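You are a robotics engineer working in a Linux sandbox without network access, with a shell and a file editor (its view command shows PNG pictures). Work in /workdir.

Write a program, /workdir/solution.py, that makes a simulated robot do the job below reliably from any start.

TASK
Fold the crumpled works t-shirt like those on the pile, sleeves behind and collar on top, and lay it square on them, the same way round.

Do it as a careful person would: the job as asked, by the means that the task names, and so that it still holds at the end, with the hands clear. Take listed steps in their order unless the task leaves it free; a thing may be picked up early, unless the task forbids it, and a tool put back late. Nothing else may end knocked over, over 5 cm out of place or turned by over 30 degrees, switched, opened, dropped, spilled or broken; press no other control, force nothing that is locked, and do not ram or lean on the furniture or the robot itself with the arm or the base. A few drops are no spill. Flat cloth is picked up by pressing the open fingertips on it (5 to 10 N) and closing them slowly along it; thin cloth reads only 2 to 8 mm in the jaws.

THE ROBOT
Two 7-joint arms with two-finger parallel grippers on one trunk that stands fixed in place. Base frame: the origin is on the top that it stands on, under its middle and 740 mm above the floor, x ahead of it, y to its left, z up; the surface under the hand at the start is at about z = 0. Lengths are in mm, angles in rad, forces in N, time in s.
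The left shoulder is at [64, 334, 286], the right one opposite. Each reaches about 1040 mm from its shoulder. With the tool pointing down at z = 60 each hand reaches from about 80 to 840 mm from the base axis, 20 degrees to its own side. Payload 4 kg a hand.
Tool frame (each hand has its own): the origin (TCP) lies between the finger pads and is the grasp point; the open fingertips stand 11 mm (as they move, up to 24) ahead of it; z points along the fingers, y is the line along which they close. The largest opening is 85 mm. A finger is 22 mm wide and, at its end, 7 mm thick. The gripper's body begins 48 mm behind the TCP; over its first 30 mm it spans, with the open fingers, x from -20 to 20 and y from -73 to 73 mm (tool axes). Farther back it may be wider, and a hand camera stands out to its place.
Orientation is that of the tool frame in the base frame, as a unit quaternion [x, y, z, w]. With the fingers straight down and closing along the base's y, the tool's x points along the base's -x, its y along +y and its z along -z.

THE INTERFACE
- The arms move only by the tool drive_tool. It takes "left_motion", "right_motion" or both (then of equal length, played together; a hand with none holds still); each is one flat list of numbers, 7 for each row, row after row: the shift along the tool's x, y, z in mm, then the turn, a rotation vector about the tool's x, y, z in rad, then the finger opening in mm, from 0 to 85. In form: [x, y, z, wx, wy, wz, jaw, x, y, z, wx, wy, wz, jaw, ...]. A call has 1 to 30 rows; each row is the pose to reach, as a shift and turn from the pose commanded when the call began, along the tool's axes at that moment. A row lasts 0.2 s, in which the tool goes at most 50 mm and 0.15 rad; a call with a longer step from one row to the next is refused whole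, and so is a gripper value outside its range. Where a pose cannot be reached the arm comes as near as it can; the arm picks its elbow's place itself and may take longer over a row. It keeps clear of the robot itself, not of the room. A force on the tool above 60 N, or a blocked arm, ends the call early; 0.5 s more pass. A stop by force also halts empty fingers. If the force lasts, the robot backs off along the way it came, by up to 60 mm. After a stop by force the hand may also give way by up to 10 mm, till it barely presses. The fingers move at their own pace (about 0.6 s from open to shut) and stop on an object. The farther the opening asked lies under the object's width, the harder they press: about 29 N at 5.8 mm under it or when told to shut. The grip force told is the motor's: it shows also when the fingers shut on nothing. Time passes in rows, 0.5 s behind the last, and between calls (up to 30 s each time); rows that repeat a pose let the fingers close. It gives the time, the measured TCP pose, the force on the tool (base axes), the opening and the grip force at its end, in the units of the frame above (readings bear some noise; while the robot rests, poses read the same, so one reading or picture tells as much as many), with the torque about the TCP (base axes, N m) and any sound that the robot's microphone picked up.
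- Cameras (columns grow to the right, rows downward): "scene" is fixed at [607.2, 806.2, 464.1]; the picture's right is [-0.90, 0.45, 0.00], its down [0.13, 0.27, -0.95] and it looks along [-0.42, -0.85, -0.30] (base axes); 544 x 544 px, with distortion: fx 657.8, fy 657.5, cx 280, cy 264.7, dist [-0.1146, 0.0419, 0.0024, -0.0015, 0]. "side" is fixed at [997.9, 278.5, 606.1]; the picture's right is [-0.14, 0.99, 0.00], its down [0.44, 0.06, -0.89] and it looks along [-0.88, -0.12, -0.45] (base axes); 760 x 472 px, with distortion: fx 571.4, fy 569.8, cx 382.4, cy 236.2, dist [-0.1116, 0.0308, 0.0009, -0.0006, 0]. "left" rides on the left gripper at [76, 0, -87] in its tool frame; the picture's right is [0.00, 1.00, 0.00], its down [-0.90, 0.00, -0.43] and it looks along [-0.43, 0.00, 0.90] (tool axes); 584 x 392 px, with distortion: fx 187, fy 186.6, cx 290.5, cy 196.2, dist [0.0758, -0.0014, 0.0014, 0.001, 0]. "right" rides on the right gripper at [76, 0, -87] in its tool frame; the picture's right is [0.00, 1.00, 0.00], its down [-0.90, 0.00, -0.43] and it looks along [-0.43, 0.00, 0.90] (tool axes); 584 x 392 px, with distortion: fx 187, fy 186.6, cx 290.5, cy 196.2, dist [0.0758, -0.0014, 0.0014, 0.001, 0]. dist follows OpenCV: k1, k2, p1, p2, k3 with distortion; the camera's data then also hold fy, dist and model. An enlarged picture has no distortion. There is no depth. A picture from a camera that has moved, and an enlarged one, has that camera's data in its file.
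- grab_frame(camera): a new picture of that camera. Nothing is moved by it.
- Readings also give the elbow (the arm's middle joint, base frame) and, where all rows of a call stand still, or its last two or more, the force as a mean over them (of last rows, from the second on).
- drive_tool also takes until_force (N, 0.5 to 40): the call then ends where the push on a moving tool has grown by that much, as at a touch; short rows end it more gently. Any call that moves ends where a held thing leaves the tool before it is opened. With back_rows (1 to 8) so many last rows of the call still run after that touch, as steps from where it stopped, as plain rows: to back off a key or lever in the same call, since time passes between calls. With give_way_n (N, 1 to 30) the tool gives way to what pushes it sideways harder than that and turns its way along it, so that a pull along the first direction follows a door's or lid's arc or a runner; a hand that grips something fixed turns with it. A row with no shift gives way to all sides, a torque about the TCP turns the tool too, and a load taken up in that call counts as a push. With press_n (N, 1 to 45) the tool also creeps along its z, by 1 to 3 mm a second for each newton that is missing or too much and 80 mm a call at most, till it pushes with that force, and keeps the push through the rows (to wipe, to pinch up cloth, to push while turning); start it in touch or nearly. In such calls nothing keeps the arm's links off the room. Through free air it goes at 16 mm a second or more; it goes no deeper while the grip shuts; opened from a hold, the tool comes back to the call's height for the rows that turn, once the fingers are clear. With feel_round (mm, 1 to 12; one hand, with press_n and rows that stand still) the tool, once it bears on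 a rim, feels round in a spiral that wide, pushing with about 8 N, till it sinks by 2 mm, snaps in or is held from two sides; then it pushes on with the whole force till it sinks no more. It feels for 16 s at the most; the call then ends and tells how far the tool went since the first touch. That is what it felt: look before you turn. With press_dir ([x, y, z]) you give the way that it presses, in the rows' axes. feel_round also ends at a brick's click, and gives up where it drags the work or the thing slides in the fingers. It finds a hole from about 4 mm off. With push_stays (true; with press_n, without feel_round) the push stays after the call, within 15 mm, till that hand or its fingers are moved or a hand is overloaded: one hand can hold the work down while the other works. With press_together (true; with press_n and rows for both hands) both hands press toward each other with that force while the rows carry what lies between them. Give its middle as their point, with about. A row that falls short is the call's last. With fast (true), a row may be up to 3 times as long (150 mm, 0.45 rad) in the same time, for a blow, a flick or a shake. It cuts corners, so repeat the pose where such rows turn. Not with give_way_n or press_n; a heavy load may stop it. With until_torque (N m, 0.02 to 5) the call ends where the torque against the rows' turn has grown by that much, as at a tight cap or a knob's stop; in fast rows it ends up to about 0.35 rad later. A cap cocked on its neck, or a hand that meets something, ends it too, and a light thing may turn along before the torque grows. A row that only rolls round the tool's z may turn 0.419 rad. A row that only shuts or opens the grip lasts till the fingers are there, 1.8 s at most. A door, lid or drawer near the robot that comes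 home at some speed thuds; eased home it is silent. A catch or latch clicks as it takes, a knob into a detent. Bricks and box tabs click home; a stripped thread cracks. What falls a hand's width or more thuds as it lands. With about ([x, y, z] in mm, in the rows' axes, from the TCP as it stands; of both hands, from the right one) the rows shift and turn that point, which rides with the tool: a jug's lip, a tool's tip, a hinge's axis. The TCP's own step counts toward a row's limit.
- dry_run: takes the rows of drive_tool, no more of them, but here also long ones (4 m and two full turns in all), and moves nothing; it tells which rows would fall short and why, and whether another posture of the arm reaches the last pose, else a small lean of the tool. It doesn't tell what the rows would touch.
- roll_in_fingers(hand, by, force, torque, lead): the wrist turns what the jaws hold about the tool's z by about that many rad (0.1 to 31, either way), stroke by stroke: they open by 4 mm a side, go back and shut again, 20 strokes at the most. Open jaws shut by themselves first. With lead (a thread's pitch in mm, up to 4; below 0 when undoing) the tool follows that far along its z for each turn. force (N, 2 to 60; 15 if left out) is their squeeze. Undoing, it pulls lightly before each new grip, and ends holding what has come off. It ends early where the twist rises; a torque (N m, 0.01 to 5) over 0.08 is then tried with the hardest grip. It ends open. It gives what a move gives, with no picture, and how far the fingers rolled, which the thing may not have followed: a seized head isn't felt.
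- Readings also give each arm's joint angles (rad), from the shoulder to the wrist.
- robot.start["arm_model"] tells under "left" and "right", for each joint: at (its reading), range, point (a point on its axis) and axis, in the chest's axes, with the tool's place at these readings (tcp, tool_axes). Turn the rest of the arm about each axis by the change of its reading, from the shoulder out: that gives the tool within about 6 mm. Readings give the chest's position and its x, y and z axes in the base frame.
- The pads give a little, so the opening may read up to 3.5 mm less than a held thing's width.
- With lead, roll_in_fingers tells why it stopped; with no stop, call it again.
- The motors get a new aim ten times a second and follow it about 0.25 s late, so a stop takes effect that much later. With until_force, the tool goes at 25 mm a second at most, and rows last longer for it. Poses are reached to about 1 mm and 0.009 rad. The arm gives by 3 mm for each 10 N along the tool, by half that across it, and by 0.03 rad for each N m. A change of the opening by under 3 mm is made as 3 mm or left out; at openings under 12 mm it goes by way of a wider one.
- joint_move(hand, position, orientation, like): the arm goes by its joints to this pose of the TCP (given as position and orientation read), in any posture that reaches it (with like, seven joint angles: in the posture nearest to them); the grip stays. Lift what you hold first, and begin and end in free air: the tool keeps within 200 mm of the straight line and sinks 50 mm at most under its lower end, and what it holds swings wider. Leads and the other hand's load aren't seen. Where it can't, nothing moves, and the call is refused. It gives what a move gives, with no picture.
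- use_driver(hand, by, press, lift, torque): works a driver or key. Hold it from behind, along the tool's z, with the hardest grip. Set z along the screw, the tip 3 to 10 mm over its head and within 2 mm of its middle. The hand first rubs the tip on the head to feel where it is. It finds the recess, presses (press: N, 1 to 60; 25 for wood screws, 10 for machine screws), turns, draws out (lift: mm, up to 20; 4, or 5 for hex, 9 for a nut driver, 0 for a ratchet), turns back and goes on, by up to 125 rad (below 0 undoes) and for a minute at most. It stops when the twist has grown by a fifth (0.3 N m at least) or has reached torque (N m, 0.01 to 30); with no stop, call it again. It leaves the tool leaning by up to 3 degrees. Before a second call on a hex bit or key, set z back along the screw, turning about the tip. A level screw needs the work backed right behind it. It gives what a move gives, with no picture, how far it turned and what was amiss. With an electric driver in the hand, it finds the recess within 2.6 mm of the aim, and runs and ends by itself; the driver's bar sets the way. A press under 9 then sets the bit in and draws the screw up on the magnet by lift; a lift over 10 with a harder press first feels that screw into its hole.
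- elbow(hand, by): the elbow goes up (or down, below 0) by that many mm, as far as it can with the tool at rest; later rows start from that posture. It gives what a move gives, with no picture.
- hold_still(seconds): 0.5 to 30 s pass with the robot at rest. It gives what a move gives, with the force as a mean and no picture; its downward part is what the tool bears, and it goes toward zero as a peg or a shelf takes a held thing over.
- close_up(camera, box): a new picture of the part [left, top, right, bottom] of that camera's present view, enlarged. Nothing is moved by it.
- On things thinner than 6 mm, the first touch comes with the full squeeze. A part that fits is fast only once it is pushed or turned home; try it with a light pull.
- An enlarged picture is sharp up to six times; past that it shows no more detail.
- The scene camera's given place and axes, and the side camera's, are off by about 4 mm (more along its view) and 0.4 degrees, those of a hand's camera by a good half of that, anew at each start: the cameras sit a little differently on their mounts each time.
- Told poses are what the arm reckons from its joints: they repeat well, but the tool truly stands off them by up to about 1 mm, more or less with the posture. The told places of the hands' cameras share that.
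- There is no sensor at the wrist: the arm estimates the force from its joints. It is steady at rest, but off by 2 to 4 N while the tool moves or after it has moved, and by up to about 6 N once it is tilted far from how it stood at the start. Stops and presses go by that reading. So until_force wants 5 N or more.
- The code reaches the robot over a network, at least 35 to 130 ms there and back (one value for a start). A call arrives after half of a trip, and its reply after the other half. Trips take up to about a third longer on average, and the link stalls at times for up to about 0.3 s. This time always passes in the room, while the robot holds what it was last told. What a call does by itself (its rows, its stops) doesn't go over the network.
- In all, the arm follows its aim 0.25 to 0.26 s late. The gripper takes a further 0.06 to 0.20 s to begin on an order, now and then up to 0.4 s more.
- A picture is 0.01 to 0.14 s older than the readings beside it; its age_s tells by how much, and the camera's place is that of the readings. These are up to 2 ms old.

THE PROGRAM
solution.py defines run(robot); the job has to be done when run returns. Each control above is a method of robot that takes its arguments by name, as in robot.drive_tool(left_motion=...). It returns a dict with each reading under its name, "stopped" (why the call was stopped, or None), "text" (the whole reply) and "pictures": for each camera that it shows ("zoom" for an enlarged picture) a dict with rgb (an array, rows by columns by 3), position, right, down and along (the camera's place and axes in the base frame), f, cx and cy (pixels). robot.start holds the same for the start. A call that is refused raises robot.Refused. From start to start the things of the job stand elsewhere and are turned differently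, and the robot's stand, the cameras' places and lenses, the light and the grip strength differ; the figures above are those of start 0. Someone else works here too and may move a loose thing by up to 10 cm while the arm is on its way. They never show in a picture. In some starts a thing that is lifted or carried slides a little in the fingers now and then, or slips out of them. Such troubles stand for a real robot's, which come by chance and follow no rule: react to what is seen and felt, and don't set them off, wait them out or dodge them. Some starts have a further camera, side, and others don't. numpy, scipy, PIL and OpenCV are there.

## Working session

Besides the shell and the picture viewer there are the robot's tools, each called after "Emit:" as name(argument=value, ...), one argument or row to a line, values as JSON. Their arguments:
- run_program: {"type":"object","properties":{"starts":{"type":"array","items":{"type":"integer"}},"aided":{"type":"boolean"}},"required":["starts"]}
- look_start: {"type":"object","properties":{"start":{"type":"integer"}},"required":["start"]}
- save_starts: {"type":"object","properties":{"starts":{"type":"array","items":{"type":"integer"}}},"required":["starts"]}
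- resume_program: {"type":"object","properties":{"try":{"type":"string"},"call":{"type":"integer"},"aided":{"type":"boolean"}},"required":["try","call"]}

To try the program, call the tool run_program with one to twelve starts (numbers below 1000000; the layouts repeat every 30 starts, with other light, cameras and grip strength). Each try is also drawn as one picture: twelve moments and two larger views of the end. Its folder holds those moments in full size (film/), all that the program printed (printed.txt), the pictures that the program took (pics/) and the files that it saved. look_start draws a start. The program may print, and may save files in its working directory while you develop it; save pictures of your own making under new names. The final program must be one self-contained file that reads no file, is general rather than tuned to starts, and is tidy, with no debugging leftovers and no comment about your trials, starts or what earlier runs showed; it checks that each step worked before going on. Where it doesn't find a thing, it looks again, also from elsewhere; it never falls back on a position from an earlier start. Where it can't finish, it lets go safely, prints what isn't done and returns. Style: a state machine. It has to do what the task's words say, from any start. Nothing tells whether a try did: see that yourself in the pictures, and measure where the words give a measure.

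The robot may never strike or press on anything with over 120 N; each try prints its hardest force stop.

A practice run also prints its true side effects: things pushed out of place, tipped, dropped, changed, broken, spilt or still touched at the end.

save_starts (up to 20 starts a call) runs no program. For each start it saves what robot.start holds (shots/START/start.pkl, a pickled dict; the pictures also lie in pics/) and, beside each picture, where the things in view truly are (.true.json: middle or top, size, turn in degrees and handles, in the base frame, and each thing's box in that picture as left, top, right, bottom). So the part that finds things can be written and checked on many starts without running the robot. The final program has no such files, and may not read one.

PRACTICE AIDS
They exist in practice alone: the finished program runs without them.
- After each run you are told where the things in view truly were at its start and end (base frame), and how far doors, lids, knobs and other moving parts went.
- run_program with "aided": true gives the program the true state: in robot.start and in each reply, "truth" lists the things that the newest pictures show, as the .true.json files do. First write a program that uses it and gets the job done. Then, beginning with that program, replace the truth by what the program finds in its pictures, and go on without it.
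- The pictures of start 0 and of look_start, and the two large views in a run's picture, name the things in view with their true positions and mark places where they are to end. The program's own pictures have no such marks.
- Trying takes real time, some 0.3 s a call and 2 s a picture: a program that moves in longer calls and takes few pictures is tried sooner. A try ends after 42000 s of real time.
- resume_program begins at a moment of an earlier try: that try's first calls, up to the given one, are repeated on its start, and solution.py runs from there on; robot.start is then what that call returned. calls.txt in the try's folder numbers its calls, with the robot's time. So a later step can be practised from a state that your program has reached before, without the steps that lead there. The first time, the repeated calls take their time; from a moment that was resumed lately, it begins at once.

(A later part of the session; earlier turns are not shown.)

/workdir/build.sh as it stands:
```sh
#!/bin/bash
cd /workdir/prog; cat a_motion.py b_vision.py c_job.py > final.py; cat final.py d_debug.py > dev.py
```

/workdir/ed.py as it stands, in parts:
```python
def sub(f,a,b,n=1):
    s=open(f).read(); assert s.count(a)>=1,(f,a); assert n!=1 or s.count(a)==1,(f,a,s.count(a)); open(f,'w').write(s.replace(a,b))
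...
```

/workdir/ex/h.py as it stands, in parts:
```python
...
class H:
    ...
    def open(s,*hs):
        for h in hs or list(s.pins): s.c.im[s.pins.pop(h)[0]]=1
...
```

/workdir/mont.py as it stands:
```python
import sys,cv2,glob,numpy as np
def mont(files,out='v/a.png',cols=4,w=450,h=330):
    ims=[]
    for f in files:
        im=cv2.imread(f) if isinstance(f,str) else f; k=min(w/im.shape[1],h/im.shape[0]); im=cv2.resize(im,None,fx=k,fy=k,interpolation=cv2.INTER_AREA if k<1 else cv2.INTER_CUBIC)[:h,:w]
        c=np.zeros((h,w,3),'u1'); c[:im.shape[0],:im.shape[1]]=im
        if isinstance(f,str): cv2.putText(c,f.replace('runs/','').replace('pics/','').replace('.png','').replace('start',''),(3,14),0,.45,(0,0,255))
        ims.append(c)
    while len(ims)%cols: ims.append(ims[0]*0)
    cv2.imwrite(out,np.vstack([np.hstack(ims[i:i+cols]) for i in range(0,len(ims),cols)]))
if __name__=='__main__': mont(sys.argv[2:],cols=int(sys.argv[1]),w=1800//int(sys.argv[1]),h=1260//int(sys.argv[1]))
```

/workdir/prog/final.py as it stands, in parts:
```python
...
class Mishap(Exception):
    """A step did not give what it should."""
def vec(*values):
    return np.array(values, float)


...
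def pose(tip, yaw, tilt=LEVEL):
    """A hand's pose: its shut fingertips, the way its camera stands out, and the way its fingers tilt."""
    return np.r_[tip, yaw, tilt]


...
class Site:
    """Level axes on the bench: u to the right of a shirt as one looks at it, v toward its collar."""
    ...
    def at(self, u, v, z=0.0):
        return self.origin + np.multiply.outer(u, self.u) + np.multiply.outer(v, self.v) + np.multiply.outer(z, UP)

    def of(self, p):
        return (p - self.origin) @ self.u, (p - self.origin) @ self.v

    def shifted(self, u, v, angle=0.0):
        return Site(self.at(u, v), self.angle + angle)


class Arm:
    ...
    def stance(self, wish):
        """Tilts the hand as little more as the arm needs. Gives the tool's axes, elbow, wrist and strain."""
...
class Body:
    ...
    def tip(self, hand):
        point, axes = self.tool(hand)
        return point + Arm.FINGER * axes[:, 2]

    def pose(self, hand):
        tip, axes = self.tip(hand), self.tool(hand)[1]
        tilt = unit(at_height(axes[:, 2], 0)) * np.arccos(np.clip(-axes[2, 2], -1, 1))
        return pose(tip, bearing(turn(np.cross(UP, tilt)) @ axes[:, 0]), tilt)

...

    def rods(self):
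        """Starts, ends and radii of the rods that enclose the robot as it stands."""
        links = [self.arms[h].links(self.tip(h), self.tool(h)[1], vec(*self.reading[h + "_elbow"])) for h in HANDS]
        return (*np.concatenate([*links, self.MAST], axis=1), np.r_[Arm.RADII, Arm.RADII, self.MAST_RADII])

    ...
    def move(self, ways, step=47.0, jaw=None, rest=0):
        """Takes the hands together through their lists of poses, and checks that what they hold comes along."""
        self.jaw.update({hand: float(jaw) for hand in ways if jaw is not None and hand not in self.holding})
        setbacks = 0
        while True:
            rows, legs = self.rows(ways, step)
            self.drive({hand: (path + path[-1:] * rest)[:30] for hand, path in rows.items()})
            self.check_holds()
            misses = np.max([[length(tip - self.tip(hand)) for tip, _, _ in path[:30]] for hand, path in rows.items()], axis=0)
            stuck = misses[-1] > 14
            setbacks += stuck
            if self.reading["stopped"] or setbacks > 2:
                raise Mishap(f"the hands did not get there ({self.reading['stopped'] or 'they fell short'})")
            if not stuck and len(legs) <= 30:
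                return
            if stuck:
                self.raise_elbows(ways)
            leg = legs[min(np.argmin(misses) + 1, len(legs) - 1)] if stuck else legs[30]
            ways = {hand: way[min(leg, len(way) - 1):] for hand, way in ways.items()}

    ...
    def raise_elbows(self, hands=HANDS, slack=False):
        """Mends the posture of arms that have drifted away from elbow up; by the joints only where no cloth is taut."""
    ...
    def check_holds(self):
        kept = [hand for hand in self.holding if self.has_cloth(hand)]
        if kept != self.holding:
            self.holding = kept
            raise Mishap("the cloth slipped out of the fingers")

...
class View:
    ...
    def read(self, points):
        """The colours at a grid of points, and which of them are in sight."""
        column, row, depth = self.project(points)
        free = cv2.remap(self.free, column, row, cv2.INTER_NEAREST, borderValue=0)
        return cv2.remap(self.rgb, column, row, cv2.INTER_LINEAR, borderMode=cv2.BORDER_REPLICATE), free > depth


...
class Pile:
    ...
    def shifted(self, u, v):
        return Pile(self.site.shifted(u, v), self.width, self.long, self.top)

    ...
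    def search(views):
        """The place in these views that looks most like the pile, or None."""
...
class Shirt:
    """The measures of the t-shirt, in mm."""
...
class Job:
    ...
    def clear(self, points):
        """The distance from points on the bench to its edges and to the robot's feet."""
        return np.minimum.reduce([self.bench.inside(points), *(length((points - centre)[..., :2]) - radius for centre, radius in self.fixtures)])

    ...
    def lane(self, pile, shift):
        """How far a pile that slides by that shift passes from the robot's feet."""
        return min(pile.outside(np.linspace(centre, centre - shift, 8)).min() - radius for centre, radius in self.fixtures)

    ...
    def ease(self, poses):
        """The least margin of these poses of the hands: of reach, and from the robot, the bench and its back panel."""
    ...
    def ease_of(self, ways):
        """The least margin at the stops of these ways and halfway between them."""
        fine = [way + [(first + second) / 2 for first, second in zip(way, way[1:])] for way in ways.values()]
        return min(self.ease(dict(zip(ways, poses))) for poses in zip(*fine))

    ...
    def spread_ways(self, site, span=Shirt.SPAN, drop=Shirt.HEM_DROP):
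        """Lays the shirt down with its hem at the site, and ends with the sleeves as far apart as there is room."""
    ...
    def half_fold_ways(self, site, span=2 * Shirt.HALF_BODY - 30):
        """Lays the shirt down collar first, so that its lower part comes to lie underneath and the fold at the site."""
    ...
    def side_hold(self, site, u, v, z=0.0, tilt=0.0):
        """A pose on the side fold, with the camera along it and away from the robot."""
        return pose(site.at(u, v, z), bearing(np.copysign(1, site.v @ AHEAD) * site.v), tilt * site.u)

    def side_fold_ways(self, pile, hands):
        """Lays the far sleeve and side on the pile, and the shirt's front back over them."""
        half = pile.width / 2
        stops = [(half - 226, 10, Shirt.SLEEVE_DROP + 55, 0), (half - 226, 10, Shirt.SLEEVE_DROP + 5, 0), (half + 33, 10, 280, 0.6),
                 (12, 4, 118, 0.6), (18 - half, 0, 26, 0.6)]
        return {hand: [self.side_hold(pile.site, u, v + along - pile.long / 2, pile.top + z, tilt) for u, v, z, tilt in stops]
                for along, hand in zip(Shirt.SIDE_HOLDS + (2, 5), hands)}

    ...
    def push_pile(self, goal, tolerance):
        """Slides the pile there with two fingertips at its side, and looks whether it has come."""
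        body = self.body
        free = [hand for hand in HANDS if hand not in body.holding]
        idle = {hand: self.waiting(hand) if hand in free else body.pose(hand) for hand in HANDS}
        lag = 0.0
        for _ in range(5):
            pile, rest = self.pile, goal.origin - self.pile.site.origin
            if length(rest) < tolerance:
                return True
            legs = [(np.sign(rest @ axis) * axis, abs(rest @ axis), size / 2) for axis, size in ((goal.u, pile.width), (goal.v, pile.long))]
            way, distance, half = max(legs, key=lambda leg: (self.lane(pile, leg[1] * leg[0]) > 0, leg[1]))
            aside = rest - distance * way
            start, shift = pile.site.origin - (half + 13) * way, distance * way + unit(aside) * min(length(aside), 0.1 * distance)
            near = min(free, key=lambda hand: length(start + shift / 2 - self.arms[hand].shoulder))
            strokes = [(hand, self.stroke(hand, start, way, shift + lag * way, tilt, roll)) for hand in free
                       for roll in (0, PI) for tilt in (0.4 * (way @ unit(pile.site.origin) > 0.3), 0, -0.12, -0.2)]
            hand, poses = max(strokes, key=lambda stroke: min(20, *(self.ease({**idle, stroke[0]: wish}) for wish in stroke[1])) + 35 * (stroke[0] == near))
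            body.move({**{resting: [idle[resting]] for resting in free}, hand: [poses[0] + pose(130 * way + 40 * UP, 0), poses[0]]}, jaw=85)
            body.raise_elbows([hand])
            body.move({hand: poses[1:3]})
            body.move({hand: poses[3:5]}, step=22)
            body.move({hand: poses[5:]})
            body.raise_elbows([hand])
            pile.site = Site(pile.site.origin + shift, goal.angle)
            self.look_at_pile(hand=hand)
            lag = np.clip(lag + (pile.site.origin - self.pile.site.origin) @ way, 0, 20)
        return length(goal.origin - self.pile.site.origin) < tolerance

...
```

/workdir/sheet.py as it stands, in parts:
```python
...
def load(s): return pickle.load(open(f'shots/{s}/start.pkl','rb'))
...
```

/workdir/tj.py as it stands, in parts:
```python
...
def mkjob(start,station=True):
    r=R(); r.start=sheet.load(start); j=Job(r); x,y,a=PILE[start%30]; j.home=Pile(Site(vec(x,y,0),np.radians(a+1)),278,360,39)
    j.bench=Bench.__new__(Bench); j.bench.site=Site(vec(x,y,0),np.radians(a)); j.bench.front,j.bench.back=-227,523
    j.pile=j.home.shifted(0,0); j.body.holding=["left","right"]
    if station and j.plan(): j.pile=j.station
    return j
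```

View /workdir/v/a.png

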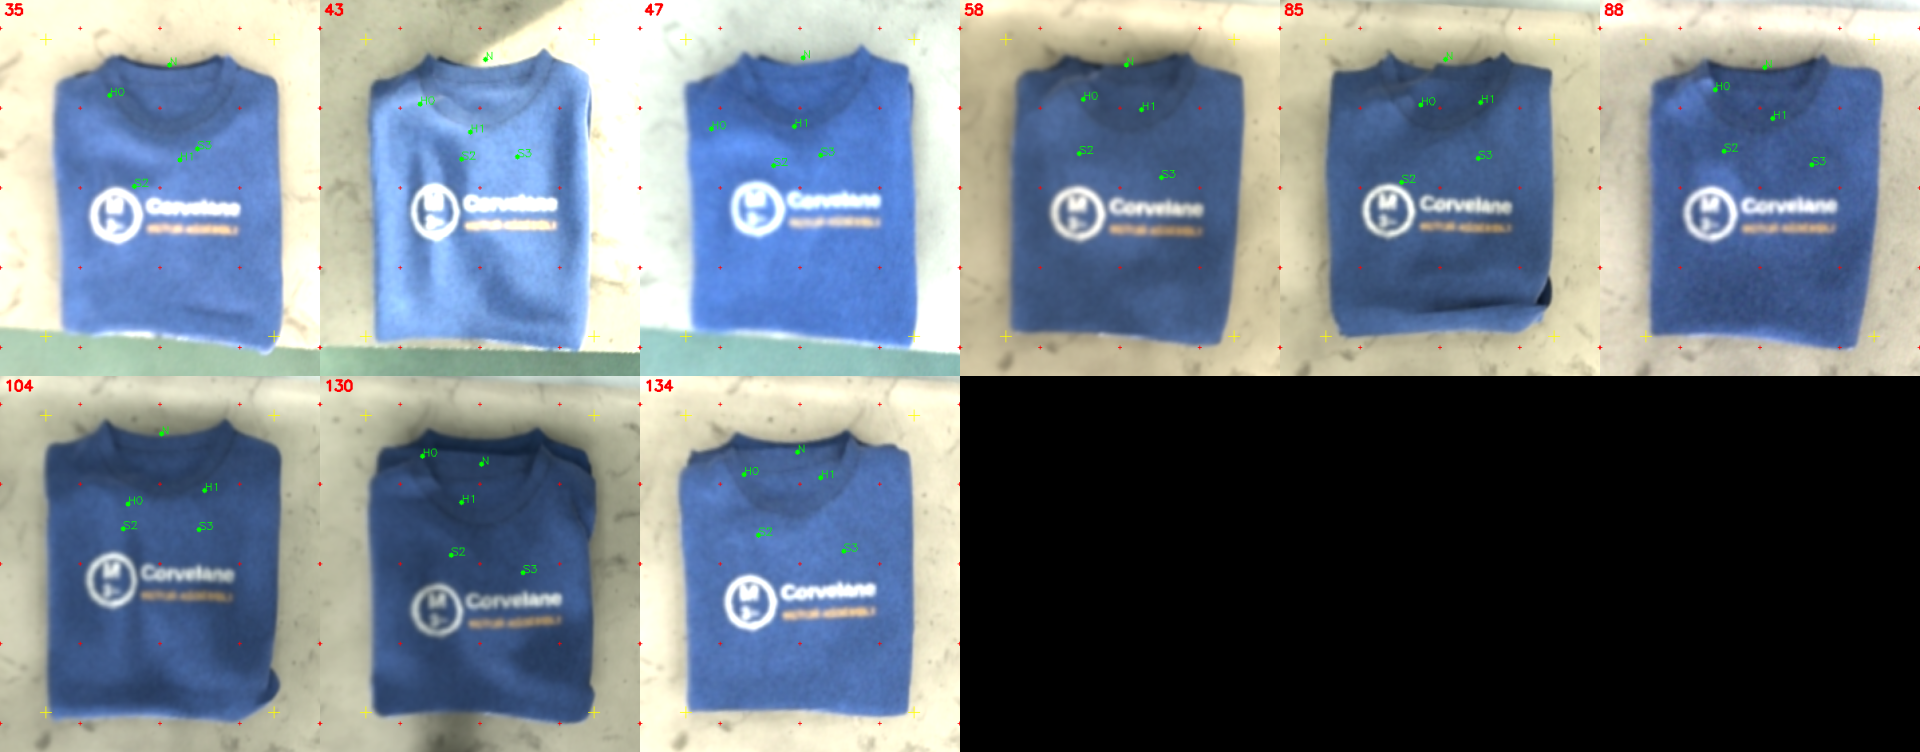

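```bash
cd /workdir; cat tj.py; cat t15.py; python3 - <<'E'
import json,glob
for s in (16,20,29,10,14,1):
    f=glob.glob(f'shots/{s}/pics/*scene.true.json')[0]
    d=json.load(open(f))
    d=d if isinstance(d,list) else d.get('things',d)
    print(s,[(t['name'],t.get('centre') or t.get('top'),t.get('yaw'),t.get('size')) for t in d])
E
python3 mont.py 3 shots/16/pics/000_scene.png shots/20/pics/000_scene.png shots/29/pics/000_scene.png shots/16/pics/000_side.png shots/20/pics/000_side.png shots/29/pics/000_side.png
```

```text
import sys,runpy,numpy as np,sheet
np.set_printoptions(precision=2,suppress=True,linewidth=200)
G=runpy.run_path('prog/final.py'); globals().update({k:v for k,v in G.items() if not k.startswith('__')})
sys.path.insert(0,'sim'); from mock import PILE
class R:
    Refused=Exception
def mkjob(start,station=True):
    r=R(); r.start=sheet.load(start); j=Job(r); x,y,a=PILE[start%30]; j.home=Pile(Site(vec(x,y,0),np.radians(a+1)),278,360,39)
    j.bench=Bench.__new__(Bench); j.bench.site=Site(vec(x,y,0),np.radians(a)); j.bench.front,j.bench.back=-227,523
    j.pile=j.home.shifted(0,0); j.body.holding=["left","right"]
    if station and j.plan(): j.pile=j.station
    return j
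from tj import *
j=mkjob(int(sys.argv[1]),False); self=j; home=j.home; hands=('right','left')
for v in (170,190,210,230,250):
  for u in range(-475,-350,25):
    pile=home.shifted(u,v)
    sides=min(self.ease_of(self.side_fold_ways(pile.shifted(slack, 0), hands)) for slack in (-20, 20))
    if sides<0: continue
    def merit(ways, site): return min(self.ease_of(ways), self.clear(site.at(np.linspace(-1, 1, 5) * Shirt.HALF_BODY, 0)).min(), 99)
    def lift(site):
            ways = self.side_fold_ways(pile, hands)
            return {hand: [self.side_hold(site, -pile.width / 2, along - 20, 300), ways[hand][0]] for along, hand in zip(Shirt.SIDE_HOLDS, hands)}
    sp=[round(merit(self.spread_ways(site), site)) for i, along in enumerate((-171, -215, -260)) for site in [pile.site.shifted(0, along)]]
    hv=[(round(self.ease_of(self.half_fold_ways(site))),round(self.clear(site.at(np.linspace(-1, 1, 5) * Shirt.HALF_BODY, 0)).min()),round(self.ease_of(lift(site)))) for along in (-170,-190, -215) for site in [pile.site.shifted(-140, along)]]
    print(u,v,'sides',round(sides),'lane %.0f %.0f'%(self.lane(home, v * home.site.v), self.lane(pile, -u * home.site.u)),'spread',sp,'half',hv)
16 [('works t-shirt', [171.0, -153.0, 45.0], None, None), ('folded works t-shirt', [426.0, -459.0, 29.0], -44.0, [286.0, 372.0, 20.0]), ('folded works t-shirt', [443.0, -451.0, 9.0], -46.0, [286.0, 372.0, 20.0])]
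20 [('works t-shirt', [125.0, 127.0, 45.0], None, None)]
29 [('works t-shirt', [144.0, 125.0, 45.0], None, None), ('folded works t-shirt', [123.0, 626.0, 29.0], 91.0, [286.0, 372.0, 20.0])]
10 [('works t-shirt', [153.0, -135.0, 45.0], None, None), ('folded works t-shirt', [127.0, -576.0, 29.0], -89.0, [286.0, 372.0, 20.0]), ('folded works t-shirt', [145.0, -583.0, 9.0], -91.0, [286.0, 372.0, 20.0])]
14 [('works t-shirt', [194.0, -187.0, 45.0], None, None), ('folded works t-shirt', [177.0, -626.0, 29.0], -89.0, [286.0, 372.0, 20.0]), ('folded works t-shirt', [195.0, -633.0, 9.0], -91.0, [286.0, 372.0, 20.0])]
1 [('works t-shirt', [355.0, 189.0, 45.0], None, None), ('folded works t-shirt', [671.0, 497.0, 29.0], 46.0, [286.0, 372.0, 20.0]), ('folded works t-shirt', [663.0, 514.0, 9.0], 44.0, [286.0, 372.0, 20.0])]
```

View /workdir/v/a.png

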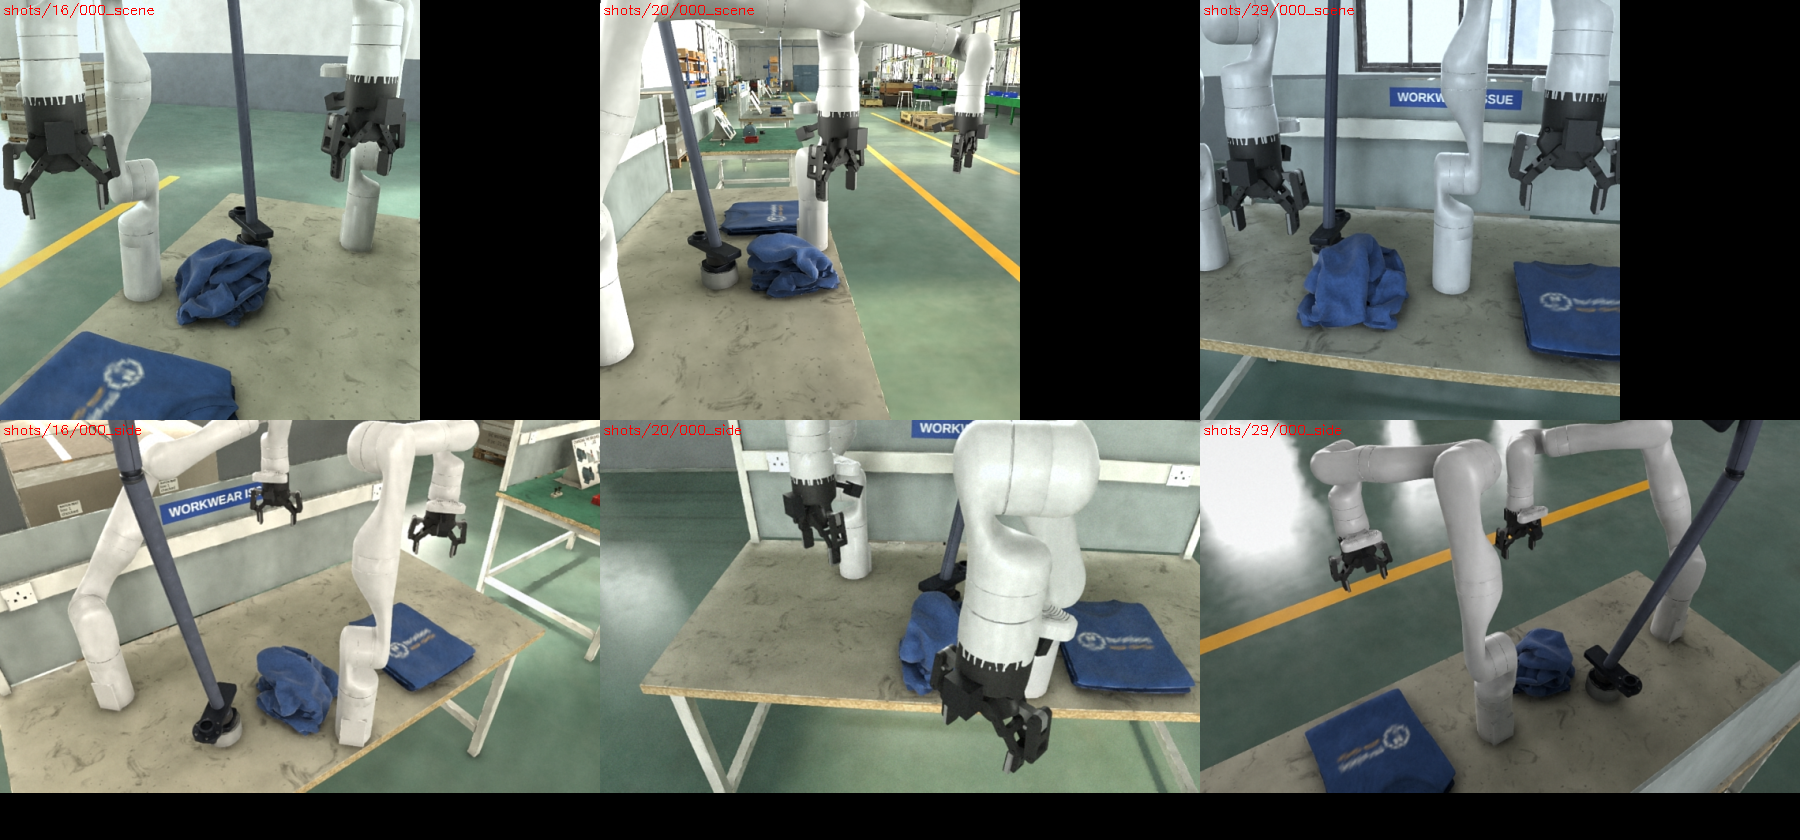

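```bash
cd /workdir; cat > t18.py <<'E'
from tj import *
j=mkjob(16,False); self=j; home=j.home; hands=('right','left')
print('actual', j.ease({'right':pose(vec(156,-253,0),0.86),'left':pose(vec(299,-88,0),0.86)}), j.ease({'right':pose(vec(146,-240,0),0.86),'left':pose(vec(294,-80,0),0.86)}))
for h,p in (('right',vec(156,-253,0)),('left',vec(299,-88,0))): print(h,[np.round(x) for x in j.arms[h].stance(pose(p,0.86))[1:3]])
for v in (170,210,230,250):
  for u in range(-200,26,50):
    pile=home.shifted(u,v)
    sides=min(self.ease_of(self.side_fold_ways(pile.shifted(slack, 0), hands)) for slack in (-20, 20))
    def merit(ways, site): return min(self.ease_of(ways), self.clear(site.at(np.linspace(-1, 1, 5) * Shirt.HALF_BODY, 0)).min(), 99)
    def lift(site,z):
            ways = self.side_fold_ways(pile, hands)
            return {hand: [self.side_hold(site, -pile.width / 2-10, along - 20, z), ways[hand][0]][:1 if z<10 else 2] for along, hand in zip(Shirt.SIDE_HOLDS, hands)}
    sp=[round(merit(self.spread_ways(site), site)) for i, along in enumerate((-171, -215, -260)) for site in [pile.site.shifted(0, along)]]
    hv=[(round(merit(self.half_fold_ways(site),site)),round(self.ease_of(lift(site,300))),round(self.ease_of(lift(site,0)))) for along in (-190, -215,-240) for site in [pile.site.shifted(-140, along)]]
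    print(u,v,'sides',round(sides),'lane %.0f %.0f'%(self.lane(home, v * home.site.v), self.lane(pile, -u * home.site.u)),'spread',sp,'half',hv)
E
python3 t18.py
```

```text
actual -18.146582922010325 -24.195569554920226
right [array([ 271., -161.,  609.]), array([ 279., -155.,  295.])]
left [array([206.,  74., 586.]), array([299., -88., 334.])]
-200 170 sides -377 lane 164 102 spread [36, 73, 32] half [(-14, -346, 14), (5, -346, 16), (25, -346, 24)]
-150 170 sides -257 lane 164 114 spread [35, 68, 25] half [(28, -191, 47), (41, -191, 46), (44, -191, 53)]
-100 170 sides -79 lane 164 140 spread [34, 70, 27] half [(63, 0, 9), (46, 0, -6), (22, 0, -20)]
-50 170 sides 55 lane 164 173 spread [34, 75, 56] half [(33, 74, -4), (11, 70, -26), (-8, 63, -45)]
0 170 sides 60 lane 164 212 spread [34, 64, 69] half [(22, 74, 30), (-3, 74, 26), (-28, 69, 35)]
-200 210 sides -123 lane 164 142 spread [-1, 40, 69] half [(-33, -90, 13), (-23, -90, 12), (-7, -90, 14)]
-150 210 sides -20 lane 164 152 spread [-2, 39, 64] half [(16, 35, 45), (22, 35, 51), (33, 35, 46)]
-100 210 sides 61 lane 164 173 spread [-3, 38, 65] half [(40, 74, 44), (65, 74, 21), (56, 74, 1)]
-50 210 sides 61 lane 164 202 spread [-4, 38, 75] half [(41, 74, 38), (47, 74, 10), (24, 74, -13)]
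0 210 sides 64 lane 164 237 spread [-5, 38, 65] half [(45, 74, 53), (37, 74, 36), (12, 74, 27)]
-200 230 sides 2 lane 164 162 spread [-21, 23, 65] half [(-34, 41, 3), (-32, 41, 12), (-20, 41, 12)]
-150 230 sides 67 lane 164 171 spread [-22, 22, 64] half [(15, 74, 39), (17, 74, 46), (24, 74, 50)]
-100 230 sides 66 lane 164 190 spread [-23, 21, 63] half [(20, 74, 54), (45, 74, 38), (70, 74, 16)]
-50 230 sides 65 lane 164 218 spread [-24, 20, 63] half [(24, 74, 53), (46, 74, 32), (42, 74, 7)]
0 230 sides 64 lane 164 251 spread [-25, 19, 62] half [(25, 74, 55), (50, 74, 50), (32, 74, 35)]
-200 250 sides 48 lane 164 182 spread [-41, 3, 45] half [(-31, 74, -5), (-35, 74, 5), (-30, 74, 12)]
-150 250 sides 47 lane 164 190 spread [-42, 2, 44] half [(1, 74, 36), (15, 74, 40), (18, 74, 48)]
-100 250 sides 46 lane 164 208 spread [-43, 1, 43] half [(2, 74, 59), (25, 74, 53), (50, 74, 32)]
-50 250 sides 45 lane 164 234 spread [-44, 0, 43] half [(6, 74, 57), (28, 74, 51), (50, 74, 26)]
0 250 sides 45 lane 164 265 spread [-45, -1, 43] half [(5, 74, 57), (30, 74, 54), (52, 74, 47)]
```

```bash
cd /workdir; cat ed.py; cat t17.py; cat > t19.py <<'E'
from tj import *
for s in map(int,sys.argv[1:]):
    j=mkjob(s)
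    print(s, None if j.station is None else (np.round(j.home.site.of(j.station.site.origin)), j.hem_at, j.fold_at, j.side_hands))
E
python3 t19.py 16 10 14 25 28 1 0 2 7 8 9 11 12 13 > /tmp/before.txt; cat /tmp/before.txt
```

```text
def sub(f,a,b,n=1):
    s=open(f).read(); assert s.count(a)>=1,(f,a); assert n!=1 or s.count(a)==1,(f,a,s.count(a)); open(f,'w').write(s.replace(a,b))
def block(f,start,end,new):
    s=open(f).read(); i=s.index(start); j=s.index(end,i+1); open(f,'w').write(s[:i]+new+s[j:])
A,B,C,D='prog/a_motion.py','prog/b_vision.py','prog/c_job.py','prog/d_debug.py'
from tj import *
import time
for s in map(int,sys.argv[1:]):
    t=time.time(); j=mkjob(s); 
    if j.station is None: print(s,'none %.1fs'%(time.time()-t)); continue
    site=j.pile.site
    print(s,'station',np.round(j.home.site.of(j.station.site.origin)), j.hem_at, j.fold_at, j.side_hands,'plan %.1fs'%(time.time()-t),'spread %.0f half %.0f sides %.0f'%(j.ease_of(j.spread_ways(site.shifted(*j.hem_at))), j.ease_of(j.half_fold_ways(site.shifted(*j.fold_at))), j.ease_of(j.side_fold_ways(j.pile,j.side_hands))))
16 (array([ 25., 170.]), (0, -171), (-140, -190), ('right', 'left'))
10 (array([-200.,  250.]), (0, -260), (-260, -215), ('left', 'right'))
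14 (array([-375.,  250.]), (0, -260), (-140, -215), ('right', 'left'))
25 (array([-375.,  250.]), (0, -260), (-140, -215), ('right', 'left'))
28 (array([-375.,  250.]), (0, -260), (-140, -215), ('right', 'left'))
1 (array([-225.,   -0.]), (0, -171), (-140, -190), ('right', 'left'))
0 (array([-125.,   -0.]), (0, -171), (-140, -190), ('right', 'left'))
2 (array([-75.,  -0.]), (0, -171), (-140, -190), ('right', 'left'))
7 (array([0., 0.]), (0, -171), (-180, -190), ('right', 'left'))
8 (array([0., 0.]), (0, -171), (-180, -190), ('right', 'left'))
9 (array([0., 0.]), (0, -171), (-140, -190), ('right', 'left'))
11 (array([0., 0.]), (0, -171), (-180, -190), ('right', 'left'))
12 (array([0., 0.]), (0, -171), (-180, -190), ('right', 'left'))
13 (array([0., 0.]), (0, -171), (-180, -190), ('right', 'left'))
```

```bash
cd /workdir; sed -n '1,/== recover/p' runs/018_start130/log.txt | sed -n '/== pick_up/,$p' | cut -c1-260; echo; sed -n '/== spread/,/== recover/p' runs/018_start100/log.txt | cut -c1-230 | grep -v "pic side"
```

```text
== pick_up t=54.4 span=None drop=None at=None holding=[] pile=Pile([ 129.11 -577.02],271.2,281x361,38)
  best_spot(<lambda>) -> ([230.   0.   0.], [1. 0. 0.])
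   #21 drive 11  t=58.0 real=220 | l [206, 0, 441] w85.1 F[0, 0, 2] q[0.5, 0.2, -0.9, 1.2, 0.2, 1.8, -1.3] | r [428, -463, 331] w85.1 F[0, 0, 2] q[-0.3, 0.2, 0.1, 1.5, -0.0, 1.5, 0.4]
   #22 pic left [[160.0, -125.0, 55.0], [71.0, -110.0, 1.0], [139.0, -113.0, 1.0], [102.0, -251.0, 1.0]] [133.0, -169.0, 4.0] 0.13 133.0 [127.0, -576.0, 29.0] -89.0
   #23 pic right [[160.0, -125.0, 55.0], [71.0, -110.0, 1.0], [139.0, -113.0, 1.0], [102.0, -251.0, 1.0]] [133.0, -169.0, 4.0] 0.13 133.0 [127.0, -576.0, 29.0] -89.0
   #24 pic scene [[160.0, -125.0, 55.0], [71.0, -110.0, 1.0], [139.0, -113.0, 1.0], [102.0, -251.0, 1.0]] [133.0, -169.0, 4.0] 0.13 133.0 [127.0, -576.0, 29.0] -89.0
   #25 pic side [[160.0, -125.0, 55.0], [71.0, -110.0, 1.0], [139.0, -113.0, 1.0], [102.0, -251.0, 1.0]] [133.0, -169.0, 4.0] 0.13 133.0 [127.0, -576.0, 29.0] -89.0
  outmost(<2793>, [-0.46 -0.89  0.  ]) -> ([  49.26 -232.      0.  ], [0.39 0.92 0.  ])
  outmost(<2793>, [ 0.02 -1.    0.  ]) -> ([ 143.16 -265.68    0.  ], [0.05 1.   0.  ])
  outmost(<2793>, [-0.83 -0.56  0.  ]) -> ([   6.13 -196.8     0.  ], [0.87 0.48 0.  ])
  outmost(<2793>, [ 0.5  -0.87  0.  ]) -> ([ 173.75 -255.75    0.  ], [-0.46  0.89  0.  ])
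  outmost(<2793>, [-1.   -0.09  0.  ]) -> ([  -4.8 -178.4    0. ], [0.98 0.22 0.  ])
  outmost(<2793>, [ 0.94 -0.34  0.  ]) -> ([ 236.8 -204.     0. ], [-0.9   0.44  0.  ])
  outmost(<2793>, [-0.82  0.57  0.  ]) -> ([  12.   -106.91    0.  ], [ 0.81 -0.59  0.  ])
  outmost(<2793>, [0.9  0.43 0.  ]) -> ([214.4 -45.6   0. ], [-0.67 -0.74  0.  ])
  outmost(<2793>, [-0.16  0.99  0.  ]) -> ([135.5 -27.5   0. ], [ 0.07 -1.    0.  ])
   #26 drive 25  t=64.8 real=255 | l [-90, -209, 270] w85.1 F[2, 1, -1] q[1.7, 0.9, -1.2, 1.0, 1.2, 1.9, 0.8]
   #27 pic left [[160.0, -125.0, 55.0], [71.0, -110.0, 1.0], [139.0, -113.0, 1.0], [102.0, -251.0, 1.0]] [133.0, -169.0, 4.0] 0.13 133.0 [127.0, -576.0, 29.0] -89.0
  outmost(<14368>, [-0.46 -0.89  0.  ]) -> ([ 124.2 -274.7    0. ], [0.41 0.91 0.  ])
   #28 drive 24  t=67.9 real=272 | l [21, -201, 182] w45.2 F[-2, 0, 1] q[1.2, 0.9, -1.0, 1.2, 0.7, 1.5, -0.3]
   #29 elbow 0 {'hand': 'left', 'by': 69.64682045210577} t=70.4 real=283 | l [22, -201, 183] w45.2 F[-1, 1, 1] q[1.6, 0.7, -0.1, 1.2, 0.1, 1.3, 0.1] elbow [66.1, 65.0, 613.1] ideal [ 43.  67. 614.]
   #30 drive 13  t=71.2 real=288 | l [22, -201, 182] w45.2 F[-1, 1, 1] q[1.6, 0.7, -0.1, 1.2, 0.1, 1.3, 0.1]
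   #31 drive 13  t=72.0 real=292 | l [22, -201, 182] w45.2 F[0, 1, 1] q[1.6, 0.7, -0.1, 1.2, 0.1, 1.3, 0.1]
Set back: the hands did not get there (they fell short)
== recover t=72.0 span=None drop=None at=None holding=[] pile=Pile([ 129.11 -577.02],271.2,281x361,38)

== spread t=223.5 span=628.9 drop=485.0 at=-85.0 holding=['left', 'right'] pile=Pile([ 366.96 -368.63],274.3,278x358,39)
   #111 drive 24  t=229.0 real=10550 | l [77, -78, 561] w4.5 F[0, 1, -2] q[0.8, 0.2, -1.2, 0.8, 0.3, 1.9, -0.3] | r [120, -702, 565] w3.5 F[-1, -1, 0] q[-0.4, -0.0, 1.0, 1.0, 0.0, 1.8, -0.1]
   #113 elbow 0 {'hand': 'left', 'by': 22.916106955045052} t=230.0 real=10597 | l [77, -77, 561] w4.5 F[0, 1, -2] q[0.8, 0.2, -1.2, 0.8, 0.3, 1.9, -0.3] elbow [131.1, 272.9, 697.0] ideal [ 62. 289. 705.]
   #114 drive 19  t=234.6 real=10816 | l [532, -68, 72] w4.5 F[-1, 1, -1] q[0.7, 0.9, -0.5, 1.7, 1.6, 1.1, -0.8] | r [580, -643, 77] w3.5 F[-1, 1, -1] q[-0.5, 0.8, 0.5, 1.9, -1.8, 0.9, 0.8]
   #116 drive 1  t=236.0 real=10893 | l [532, -68, 72] w50.0 F[0, 2, 0] q[0.7, 0.9, -0.5, 1.7, 1.6, 1.1, -0.8] | r [581, -643, 77] w50.0 F[-2, 0, 0] q[-0.5, 0.8, 0.5, 1.9, -1.8, 0.9, 0.8]
== fold_across t=236.0 span=628.9 drop=485.0 at=-85.0 holding=[] pile=Pile([ 366.96 -368.63],274.3,278x358,39)
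   #117 drive 9  t=239.0 real=10912 | l [289, -144, 291] w85.2 F[-1, 2, -1] q[0.7, 0.7, -1.0, 1.1, 0.6, 1.6, -0.0] | r [319, -523, 290] w85.2 F[-1, -1, -1] q[0.7, 0.4, 1.8, 1.8, -0.4, 1.4, -0.3]
   #118 joint 0 {'hand': 'left'} t=242.3 real=10921 | l [290, -144, 291] w85.2 F[2, 2, -2] q[1.1, 0.5, -0.0, 1.1, 0.0, 1.5, 0.4]
   #119 joint 0 {'hand': 'right'} t=247.6 real=10937 | r [319, -523, 290] w85.2 F[-2, 0, 2] q[-0.5, 0.0, 0.2, 1.8, -0.0, 1.3, -0.8]
   #120 pic left [[88.0, -122.0, 3.0], [103.0, -555.0, 2.0], [573.0, -647.0, 1.0], [544.0, -39.0, 13.0]] [454.0, -332.0, 41.0] 0.64 71.0 [371.0, -366.0, 29.0] -86.0
   #121 pic right [[88.0, -122.0, 3.0], [103.0, -555.0, 2.0], [573.0, -647.0, 1.0], [544.0, -39.0, 13.0]] [454.0, -332.0, 41.0] 0.64 71.0 [371.0, -366.0, 29.0] -86.0
  TRUTH {'s': {'name': 'works t-shirt', 'centre': [398.0, -334.0, 26.0], 'corners': [[566.0, -40.0, 22.0], [88.0, -122.0, 3.0], [99.0, -567.0, 1.0], [582.0, -665.0, 14.0]], 'top_z': 71.0, 'own_corners': [[88.0, -122.0, 3.0], [103.
  find_seams((View, View), Site([ 107.7 -388.3],274.3)) -> ([ 365.42 -150.12    0.  ], [ 375.68 -536.45    0.  ])
   #122 drive 8  t=250.0 real=10961 | l [364, -151, 10] w50.0 F[1, 0, -2] q[1.0, 0.9, -0.0, 1.4, 0.0, 0.9, 0.5] | r [376, -537, 10] w50.0 F[0, -1, 1] q[-0.5, 0.6, 0.1, 2.1, -0.1, 0.4, -0.8]
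   #123 drive 6 {'press_n': 7} t=251.8 real=11054 | l [365, -151, -1] w50.8 F[-2, 2, 8] q[1.0, 0.9, -0.0, 1.4, 0.0, 0.8, 0.5] | r [376, -536, -1] w50.5 F[1, 0, 8] q[-0.5, 0.6, 0.1, 2.1, -0.2, 0.4, -0.8]
   #124 drive 3 {'press_n': 7} t=258.6 real=11404 | l [365, -152, 2] w4.0 F[1, 1, 7] q[1.0, 0.9, -0.0, 1.4, 0.0, 0.8, 0.5] | r [376, -537, 3] w3.2 F[0, -1, 6] q[-0.5, 0.6, 0.1, 2.1, -0.2, 0.4, -0.8]
  pinch({left: [ 365.42 -150.12    0.      4.79    0.      0.      0.  ], right: [ 375.68 -536.45    0.      4.79    0.      0.      0.  ]}, 50) -> True
   #125 drive 15  t=263.0 real=11565 | l [500, 176, 417] w4.0 F[0, 0, -2] q[0.7, 0.0, 0.1, 1.5, 0.3, 1.2, 0.9] | r [527, -208, 417] w3.2 F[1, -2, 0] q[0.1, 0.0, -0.2, 1.5, 0.1, 1.1, -1.9]
   #127 drive 2 {'until_force': 6} t=265.9 real=11645 | l [496, 210, 417] w4.0 F[0, -1, -1] q[0.6, -0.0, 0.2, 1.6, 0.3, 1.2, 1.0] | r [529, -243, 417] w3.2 F[0, 1, -2] q[0.1, 0.0, -0.2, 1.5, 0.1, 1.1, -1.7]
  stretch(455.0) -> 454.3
   #128 drive 15  t=269.5 real=11752 | l [86, 180, 17] w4.0 F[1, 0, -2] q[1.3, 0.6, -0.1, 2.4, 0.2, 0.5, -0.1] | r [118, -277, 19] w2.8 F[0, -1, 1] q[0.6, 0.8, -0.2, 2.4, 0.2, 0.7, -2.5]
   #130 drive 1  t=270.8 real=11796 | l [86, 180, 18] w40.0 F[2, 0, -2] q[1.3, 0.6, -0.2, 2.4, 0.2, 0.5, -0.1] | r [118, -276, 19] w39.5 F[0, -2, 1] q[0.6, 0.7, -0.2, 2.4, 0.2, 0.7, -2.5]
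== fold_sides t=270.8 span=628.9 drop=485.0 at=-85.0 holding=[] pile=Pile([ 366.96 -368.63],274.3,278x358,39)
   #131 drive 17  t=274.9 real=11836 | l [426, 464, 331] w85.2 F[1, 0, -3] q[0.3, 0.2, 0.8, 1.5, -0.2, 1.5, 0.5] | r [222, 12, 440] w84.8 F[0, 0, 0] q[0.7, 0.2, -0.7, 1.1, 0.2, 1.8, -1.2]
   #132 joint 0 {'hand': 'left'} t=277.7 real=11843 | l [426, 464, 331] w85.2 F[0, 1, -1] q[-0.3, 0.2, 0.0, 1.5, -0.0, 1.5, 0.4]
   #133 joint 0 {'hand': 'right'} t=280.2 real=11849 | r [222, 11, 439] w84.8 F[-2, -2, 0] q[1.1, 0.2, -0.0, 1.2, 0.0, 1.8, -1.1]
   #134 pic right [[303.0, 205.0, 2.0], [365.0, -211.0, 14.0], [349.0, -252.0, 40.0], [327.0, 246.0, 14.0]] [451.0, -29.0, 2.0] 0.53 62.0 [372.0, -366.0, 29.0] -86.0
  find(View, Site([260.67 -35.72],274.3), surface) -> Site([286.58 -32.79],272.0)
Set back: the cross fold lies at the wrong place
== recover t=280.2 span=628.9 drop=485.0 at=-85.0 holding=[] pile=Pile([ 366.96 -368.63],274.3,278x358,39)
```

```bash
cd /workdir; cat fin.py; cat > lo.py <<'E'
import glob,re,sys,numpy as np,ast
for f in sorted(glob.glob('runs/01[4-8]_start*/log.txt')):
    L=open(f).read().split('\n'); last=None
    for i,l in enumerate(L):
        if l.startswith('== fold_sides'):
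            blk='\n'.join(L[i:i+9]); m=re.search(r'find\(View, Site\(\[\s*(\S+)\s+(\S+)\s*\],(\S+)\), surface\) -> Site\(\[\s*(\S+)\s+(\S+)\s*\],(\S+)\)',blk); n=re.search(r'find_side_fold.*-> \((\S+), (\S+)\)',blk)
            if m and n:
                x,y,a,X,Y,A=map(float,m.groups()); a=np.radians(a); v=-(X-x)*np.sin(a)+(Y-y)*np.cos(a)+159; last=(round(v-float(n.group(2))+10-179),round(A-np.degrees(a),1))
        if l.startswith('== inspect'):
            blk='\n'.join(L[i:i+14]); m=re.search(r'find\(View, Site\(\[\s*(\S+)\s+(\S+)\s*\],(\S+)\), \S+\) -> Site\(\[\s*(\S+)\s+(\S+)\s*\],(\S+)\)',blk); t=re.search(r'TRUTH (.*)',blk); c=re.search(r'creases.*-> (\S+)',blk)
            if not (m and t): continue
            x,y,a,X,Y,A=map(float,m.groups()); r=np.radians(a); u=(X-x)*np.cos(r)+(Y-y)*np.sin(r); v=-(X-x)*np.sin(r)+(Y-y)*np.cos(r)
            T=ast.literal_eval(t.group(1)); p=T['p']; r=np.radians(p['yaw']); R=np.array([[np.cos(r),np.sin(r)],[-np.sin(r),np.cos(r)]]); to=lambda q:(R@(np.array(q[:2])-p['centre'][:2]))
            C=np.array([to(q) for q in T['s']['corners']])
            print(f.split('/')[1],'half',last,'logo %.0f %.0f %.1f'%(u,v,A-a),'neck',to(T['s']['neck']).round(),'fold',np.sort(C[:,1])[:2].round(),'u',C[:,0].min().round(),C[:,0].max().round(),'cr',c and c.group(1))
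E
python3 lo.py
```

```text
import sys; from an import *
def fin(run,s):
    L=[l for l in open(f'runs/{run}_start{s}/log.txt') if l.startswith('  TRUTH')]
    if not L: return
    T=ast.literal_eval(L[-1].strip()[6:]); p=T['p']; site=Site(vec(*p['centre']),np.radians(p['yaw'])); f=lambda q:np.round([*site.of(vec(*q)),q[2]]).astype(int).tolist()
    print(s,'centre',f(T['s']['centre']),'corners',[f(q) for q in T['s']['corners']],'own',[f(q) for q in T['s']['own_corners']],'neck',f(T['s']['neck']),'top',T['s']['top_z'])
if __name__=='__main__':
    for s in sys.argv[2:]: fin(sys.argv[1],int(s))
014_start44 half (-2, np.float64(0.0)) logo 2 -8 2.3 neck [ 27. 133.] fold [-207. -203.] u -117.0 168.0 cr 0.056
014_start60 half (1, np.float64(3.4)) logo -0 -4 0.0 neck [  6. 158.] fold [-183. -178.] u -146.0 129.0 cr 0.078
014_start61 half (10, np.float64(3.5)) logo 0 -6 0.0 neck [  4. 156.] fold [-185. -175.] u -150.0 140.0 cr 0.060
014_start62 half (10, np.float64(2.3)) logo -2 -2 0.0 neck [  6. 163.] fold [-184. -177.] u -139.0 138.0 cr 0.050
014_start67 half (-6, np.float64(0.0)) logo 0 -8 1.2 neck [ -3. 158.] fold [-178. -175.] u -144.0 126.0 cr 0.073
014_start68 half (-8, np.float64(2.3)) logo -10 -10 1.1 neck [-13. 154.] fold [-177. -176.] u -146.0 131.0 cr 0.056
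014_start69 half (-8, np.float64(0.0)) logo -3 -16 -2.3 neck [  1. 144.] fold [-201. -183.] u -144.0 134.0 cr 0.083
014_start71 half (-8, np.float64(1.1)) logo -2 -16 -1.1 neck [  5. 144.] fold [-193. -176.] u -138.0 137.0 cr 0.073
014_start72 half (5, np.float64(2.3)) logo 0 -4 1.2 neck [ -6. 160.] fold [-185. -174.] u -147.0 140.0 cr 0.056
014_start83 half (6, np.float64(-2.3)) logo -6 -2 -3.4 neck [  4. 160.] fold [-189. -184.] u -154.0 134.0 cr 0.081
017_start55 half (12, np.float64(0.0)) logo 2 2 -2.3 neck [ -6. 154.] fold [-194. -188.] u -149.0 141.0 cr 0.074
017_start64 half (13, np.float64(3.5)) logo 6 2 1.2 neck [ 11. 163.] fold [-190. -185.] u -144.0 143.0 cr 0.076
017_start74 half (10, np.float64(-1.1)) logo 6 4 -3.4 neck [ 20. 159.] fold [-181. -174.] u -138.0 144.0 cr 0.196
017_start90 half (22, np.float64(3.4)) logo -0 10 1.1 neck [  3. 169.] fold [-183. -176.] u -143.0 138.0 cr 0.067
017_start91 half (-2, np.float64(3.5)) logo -2 -4 2.3 neck [ -8. 158.] fold [-188. -184.] u -142.0 135.0 cr 0.057
017_start92 half (-6, np.float64(-4.6)) logo -1 -14 -2.3 neck [  8. 161.] fold [-194. -180.] u -136.0 140.0 cr 0.075
017_start97 half (4, np.float64(2.3)) logo 6 -2 1.1 neck [ -2. 157.] fold [-193. -176.] u -143.0 143.0 cr 0.108
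017_start98 half (10, np.float64(1.1)) logo 2 4 0.0 neck [ 17. 158.] fold [-202. -181.] u -143.0 132.0 cr 0.094
017_start98 half (-34, np.float64(4.6)) logo 2 -40 2.3 neck [-10. 125.] fold [-191. -182.] u -123.0 135.0 cr 0.081
018_start104 half (22, np.float64(-1.1)) logo 6 12 -1.1 neck [  2. 163.] fold [-196. -174.] u -143.0 146.0 cr 0.071
018_start130 half (-11, np.float64(3.5)) logo 6 -20 1.2 neck [  2. 125.] fold [-198. -187.] u -131.0 147.0 cr 0.080
018_start134 half (-9, np.float64(3.4)) logo -2 -12 2.3 neck [ -3. 140.] fold [-186. -184.] u -133.0 146.0 cr 0.067
018_start35 half (6, np.float64(1.1)) logo 4 -4 0.0 neck [ 12. 154.] fold [-195. -180.] u -140.0 144.0 cr 0.073
018_start43 half (13, np.float64(2.3)) logo 6 2 0.0 neck [  7. 161.] fold [-192. -190.] u -138.0 139.0 cr 0.114
018_start47 half (17, np.float64(3.5)) logo 8 4 1.2 neck [  4. 163.] fold [-183. -171.] u -148.0 137.0 cr 0.066
018_start58 half (4, np.float64(2.3)) logo 6 -2 0.0 neck [  8. 154.] fold [-193. -181.] u -135.0 152.0 cr 0.061
018_start85 half (9, np.float64(-3.4)) logo 2 2 -3.4 neck [  7. 161.] fold [-187. -167.] u -133.0 139.0 cr 0.254
018_start88 half (4, np.float64(1.1)) logo -2 -4 -1.2 neck [  6. 151.] fold [-194. -184.] u -139.0 151.0 cr 0.063
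```

```bash
cd /workdir; python3 - <<'E'
from ed import *
sub(A,'''            if self.reading["stopped"] or setbacks > 2:
                raise Mishap(f"the hands did not get there ({self.reading['stopped'] or 'they fell short'})")
''','''            if self.blocked() or setbacks > 2:
                raise Mishap(f"the hands did not get there ({self.reading['stopped'] or 'they fell short'})")
''')
sub(A,'''    def rods(self):''','''    def blocked(self):
        """Whether the last move met something. Open fingers that spring back from a push also end a move; that is harmless."""
        return bool(self.reading["stopped"]) and "left the tool" not in self.reading["stopped"]

    def rods(self):''')
sub(A,'''        self.check_holds()
        return bool(self.reading["stopped"])
''','''        self.check_holds()
        return self.blocked()
''')
sub(C,'''            body.move({hand: poses[3:5]}, step=22)
            body.move({hand: poses[5:]})
            body.raise_elbows([hand])
            pile.site = Site(pile.site.origin + shift, goal.angle)
''','''            try:
                body.move({hand: poses[3:5]}, step=22)
            finally:
                pile.site = Site(pile.site.origin + shift * np.clip((body.tip(hand) - start) @ way / distance, 0, 1), goal.angle)
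            body.move({hand: poses[5:]})
            body.raise_elbows([hand])
''')
sub(C,'''            return {hand: [self.side_hold(site, -pile.width / 2, along - 20, 300), ways[hand][0]] for along, hand in zip(Shirt.SIDE_HOLDS, hands)}
''','''            return {hand: [*(self.side_hold(site, -pile.width / 2 - u, along - 22, z) for u, z in ((20, 0), (0, 0), (0, 300))), ways[hand][0]]
                    for along, hand in zip(Shirt.SIDE_HOLDS, hands)}
''')
E
./build.sh; time python3 t19.py 16 10 14 25 28 1 0 2 7 8 9 11 12 13 > /tmp/after.txt; diff /tmp/before.txt /tmp/after.txt; grep -h STOP runs/01[3-8]_*/log.txt | sed -E 's/row [0-9]+//; s/\((left|right) hand\)//; s/[0-9.]+ N/N/g' | cut -c1-130 | sort | uniq -c | sort -rn | head
```

```text
2c2
< 10 (array([-200.,  250.]), (0, -260), (-260, -215), ('left', 'right'))
---
> 10 (array([-200.,  250.]), (0, -260), (-300, -215), ('left', 'right'))
    179       STOP stopped in  : the force on the tool changed by as much as was asked; the commanded pose now lies on the row's line, as 
      9       STOP stopped in  : the held thing left the tool; the commanded pose is now the measured one
      8       STOP stopped in  : the arm was blocked (upper arm on something outside); the commanded pose is now the measured one
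      7       STOP stopped in  : the arm was blocked (hand on the other arm); the commanded pose is now the measured one
      6       STOP stopped in  : the force on the tool passed its limit at N (the readings are from after the stop); the commanded pose is
      2       STOP stopped in  : the arm was blocked; the commanded pose is now the measured one
      2       STOP stopped in  : the arm was blocked (hand on something outside); the commanded pose is now the measured one
real	0m54.990s
user	0m54.559s
sys	0m0.134s
```

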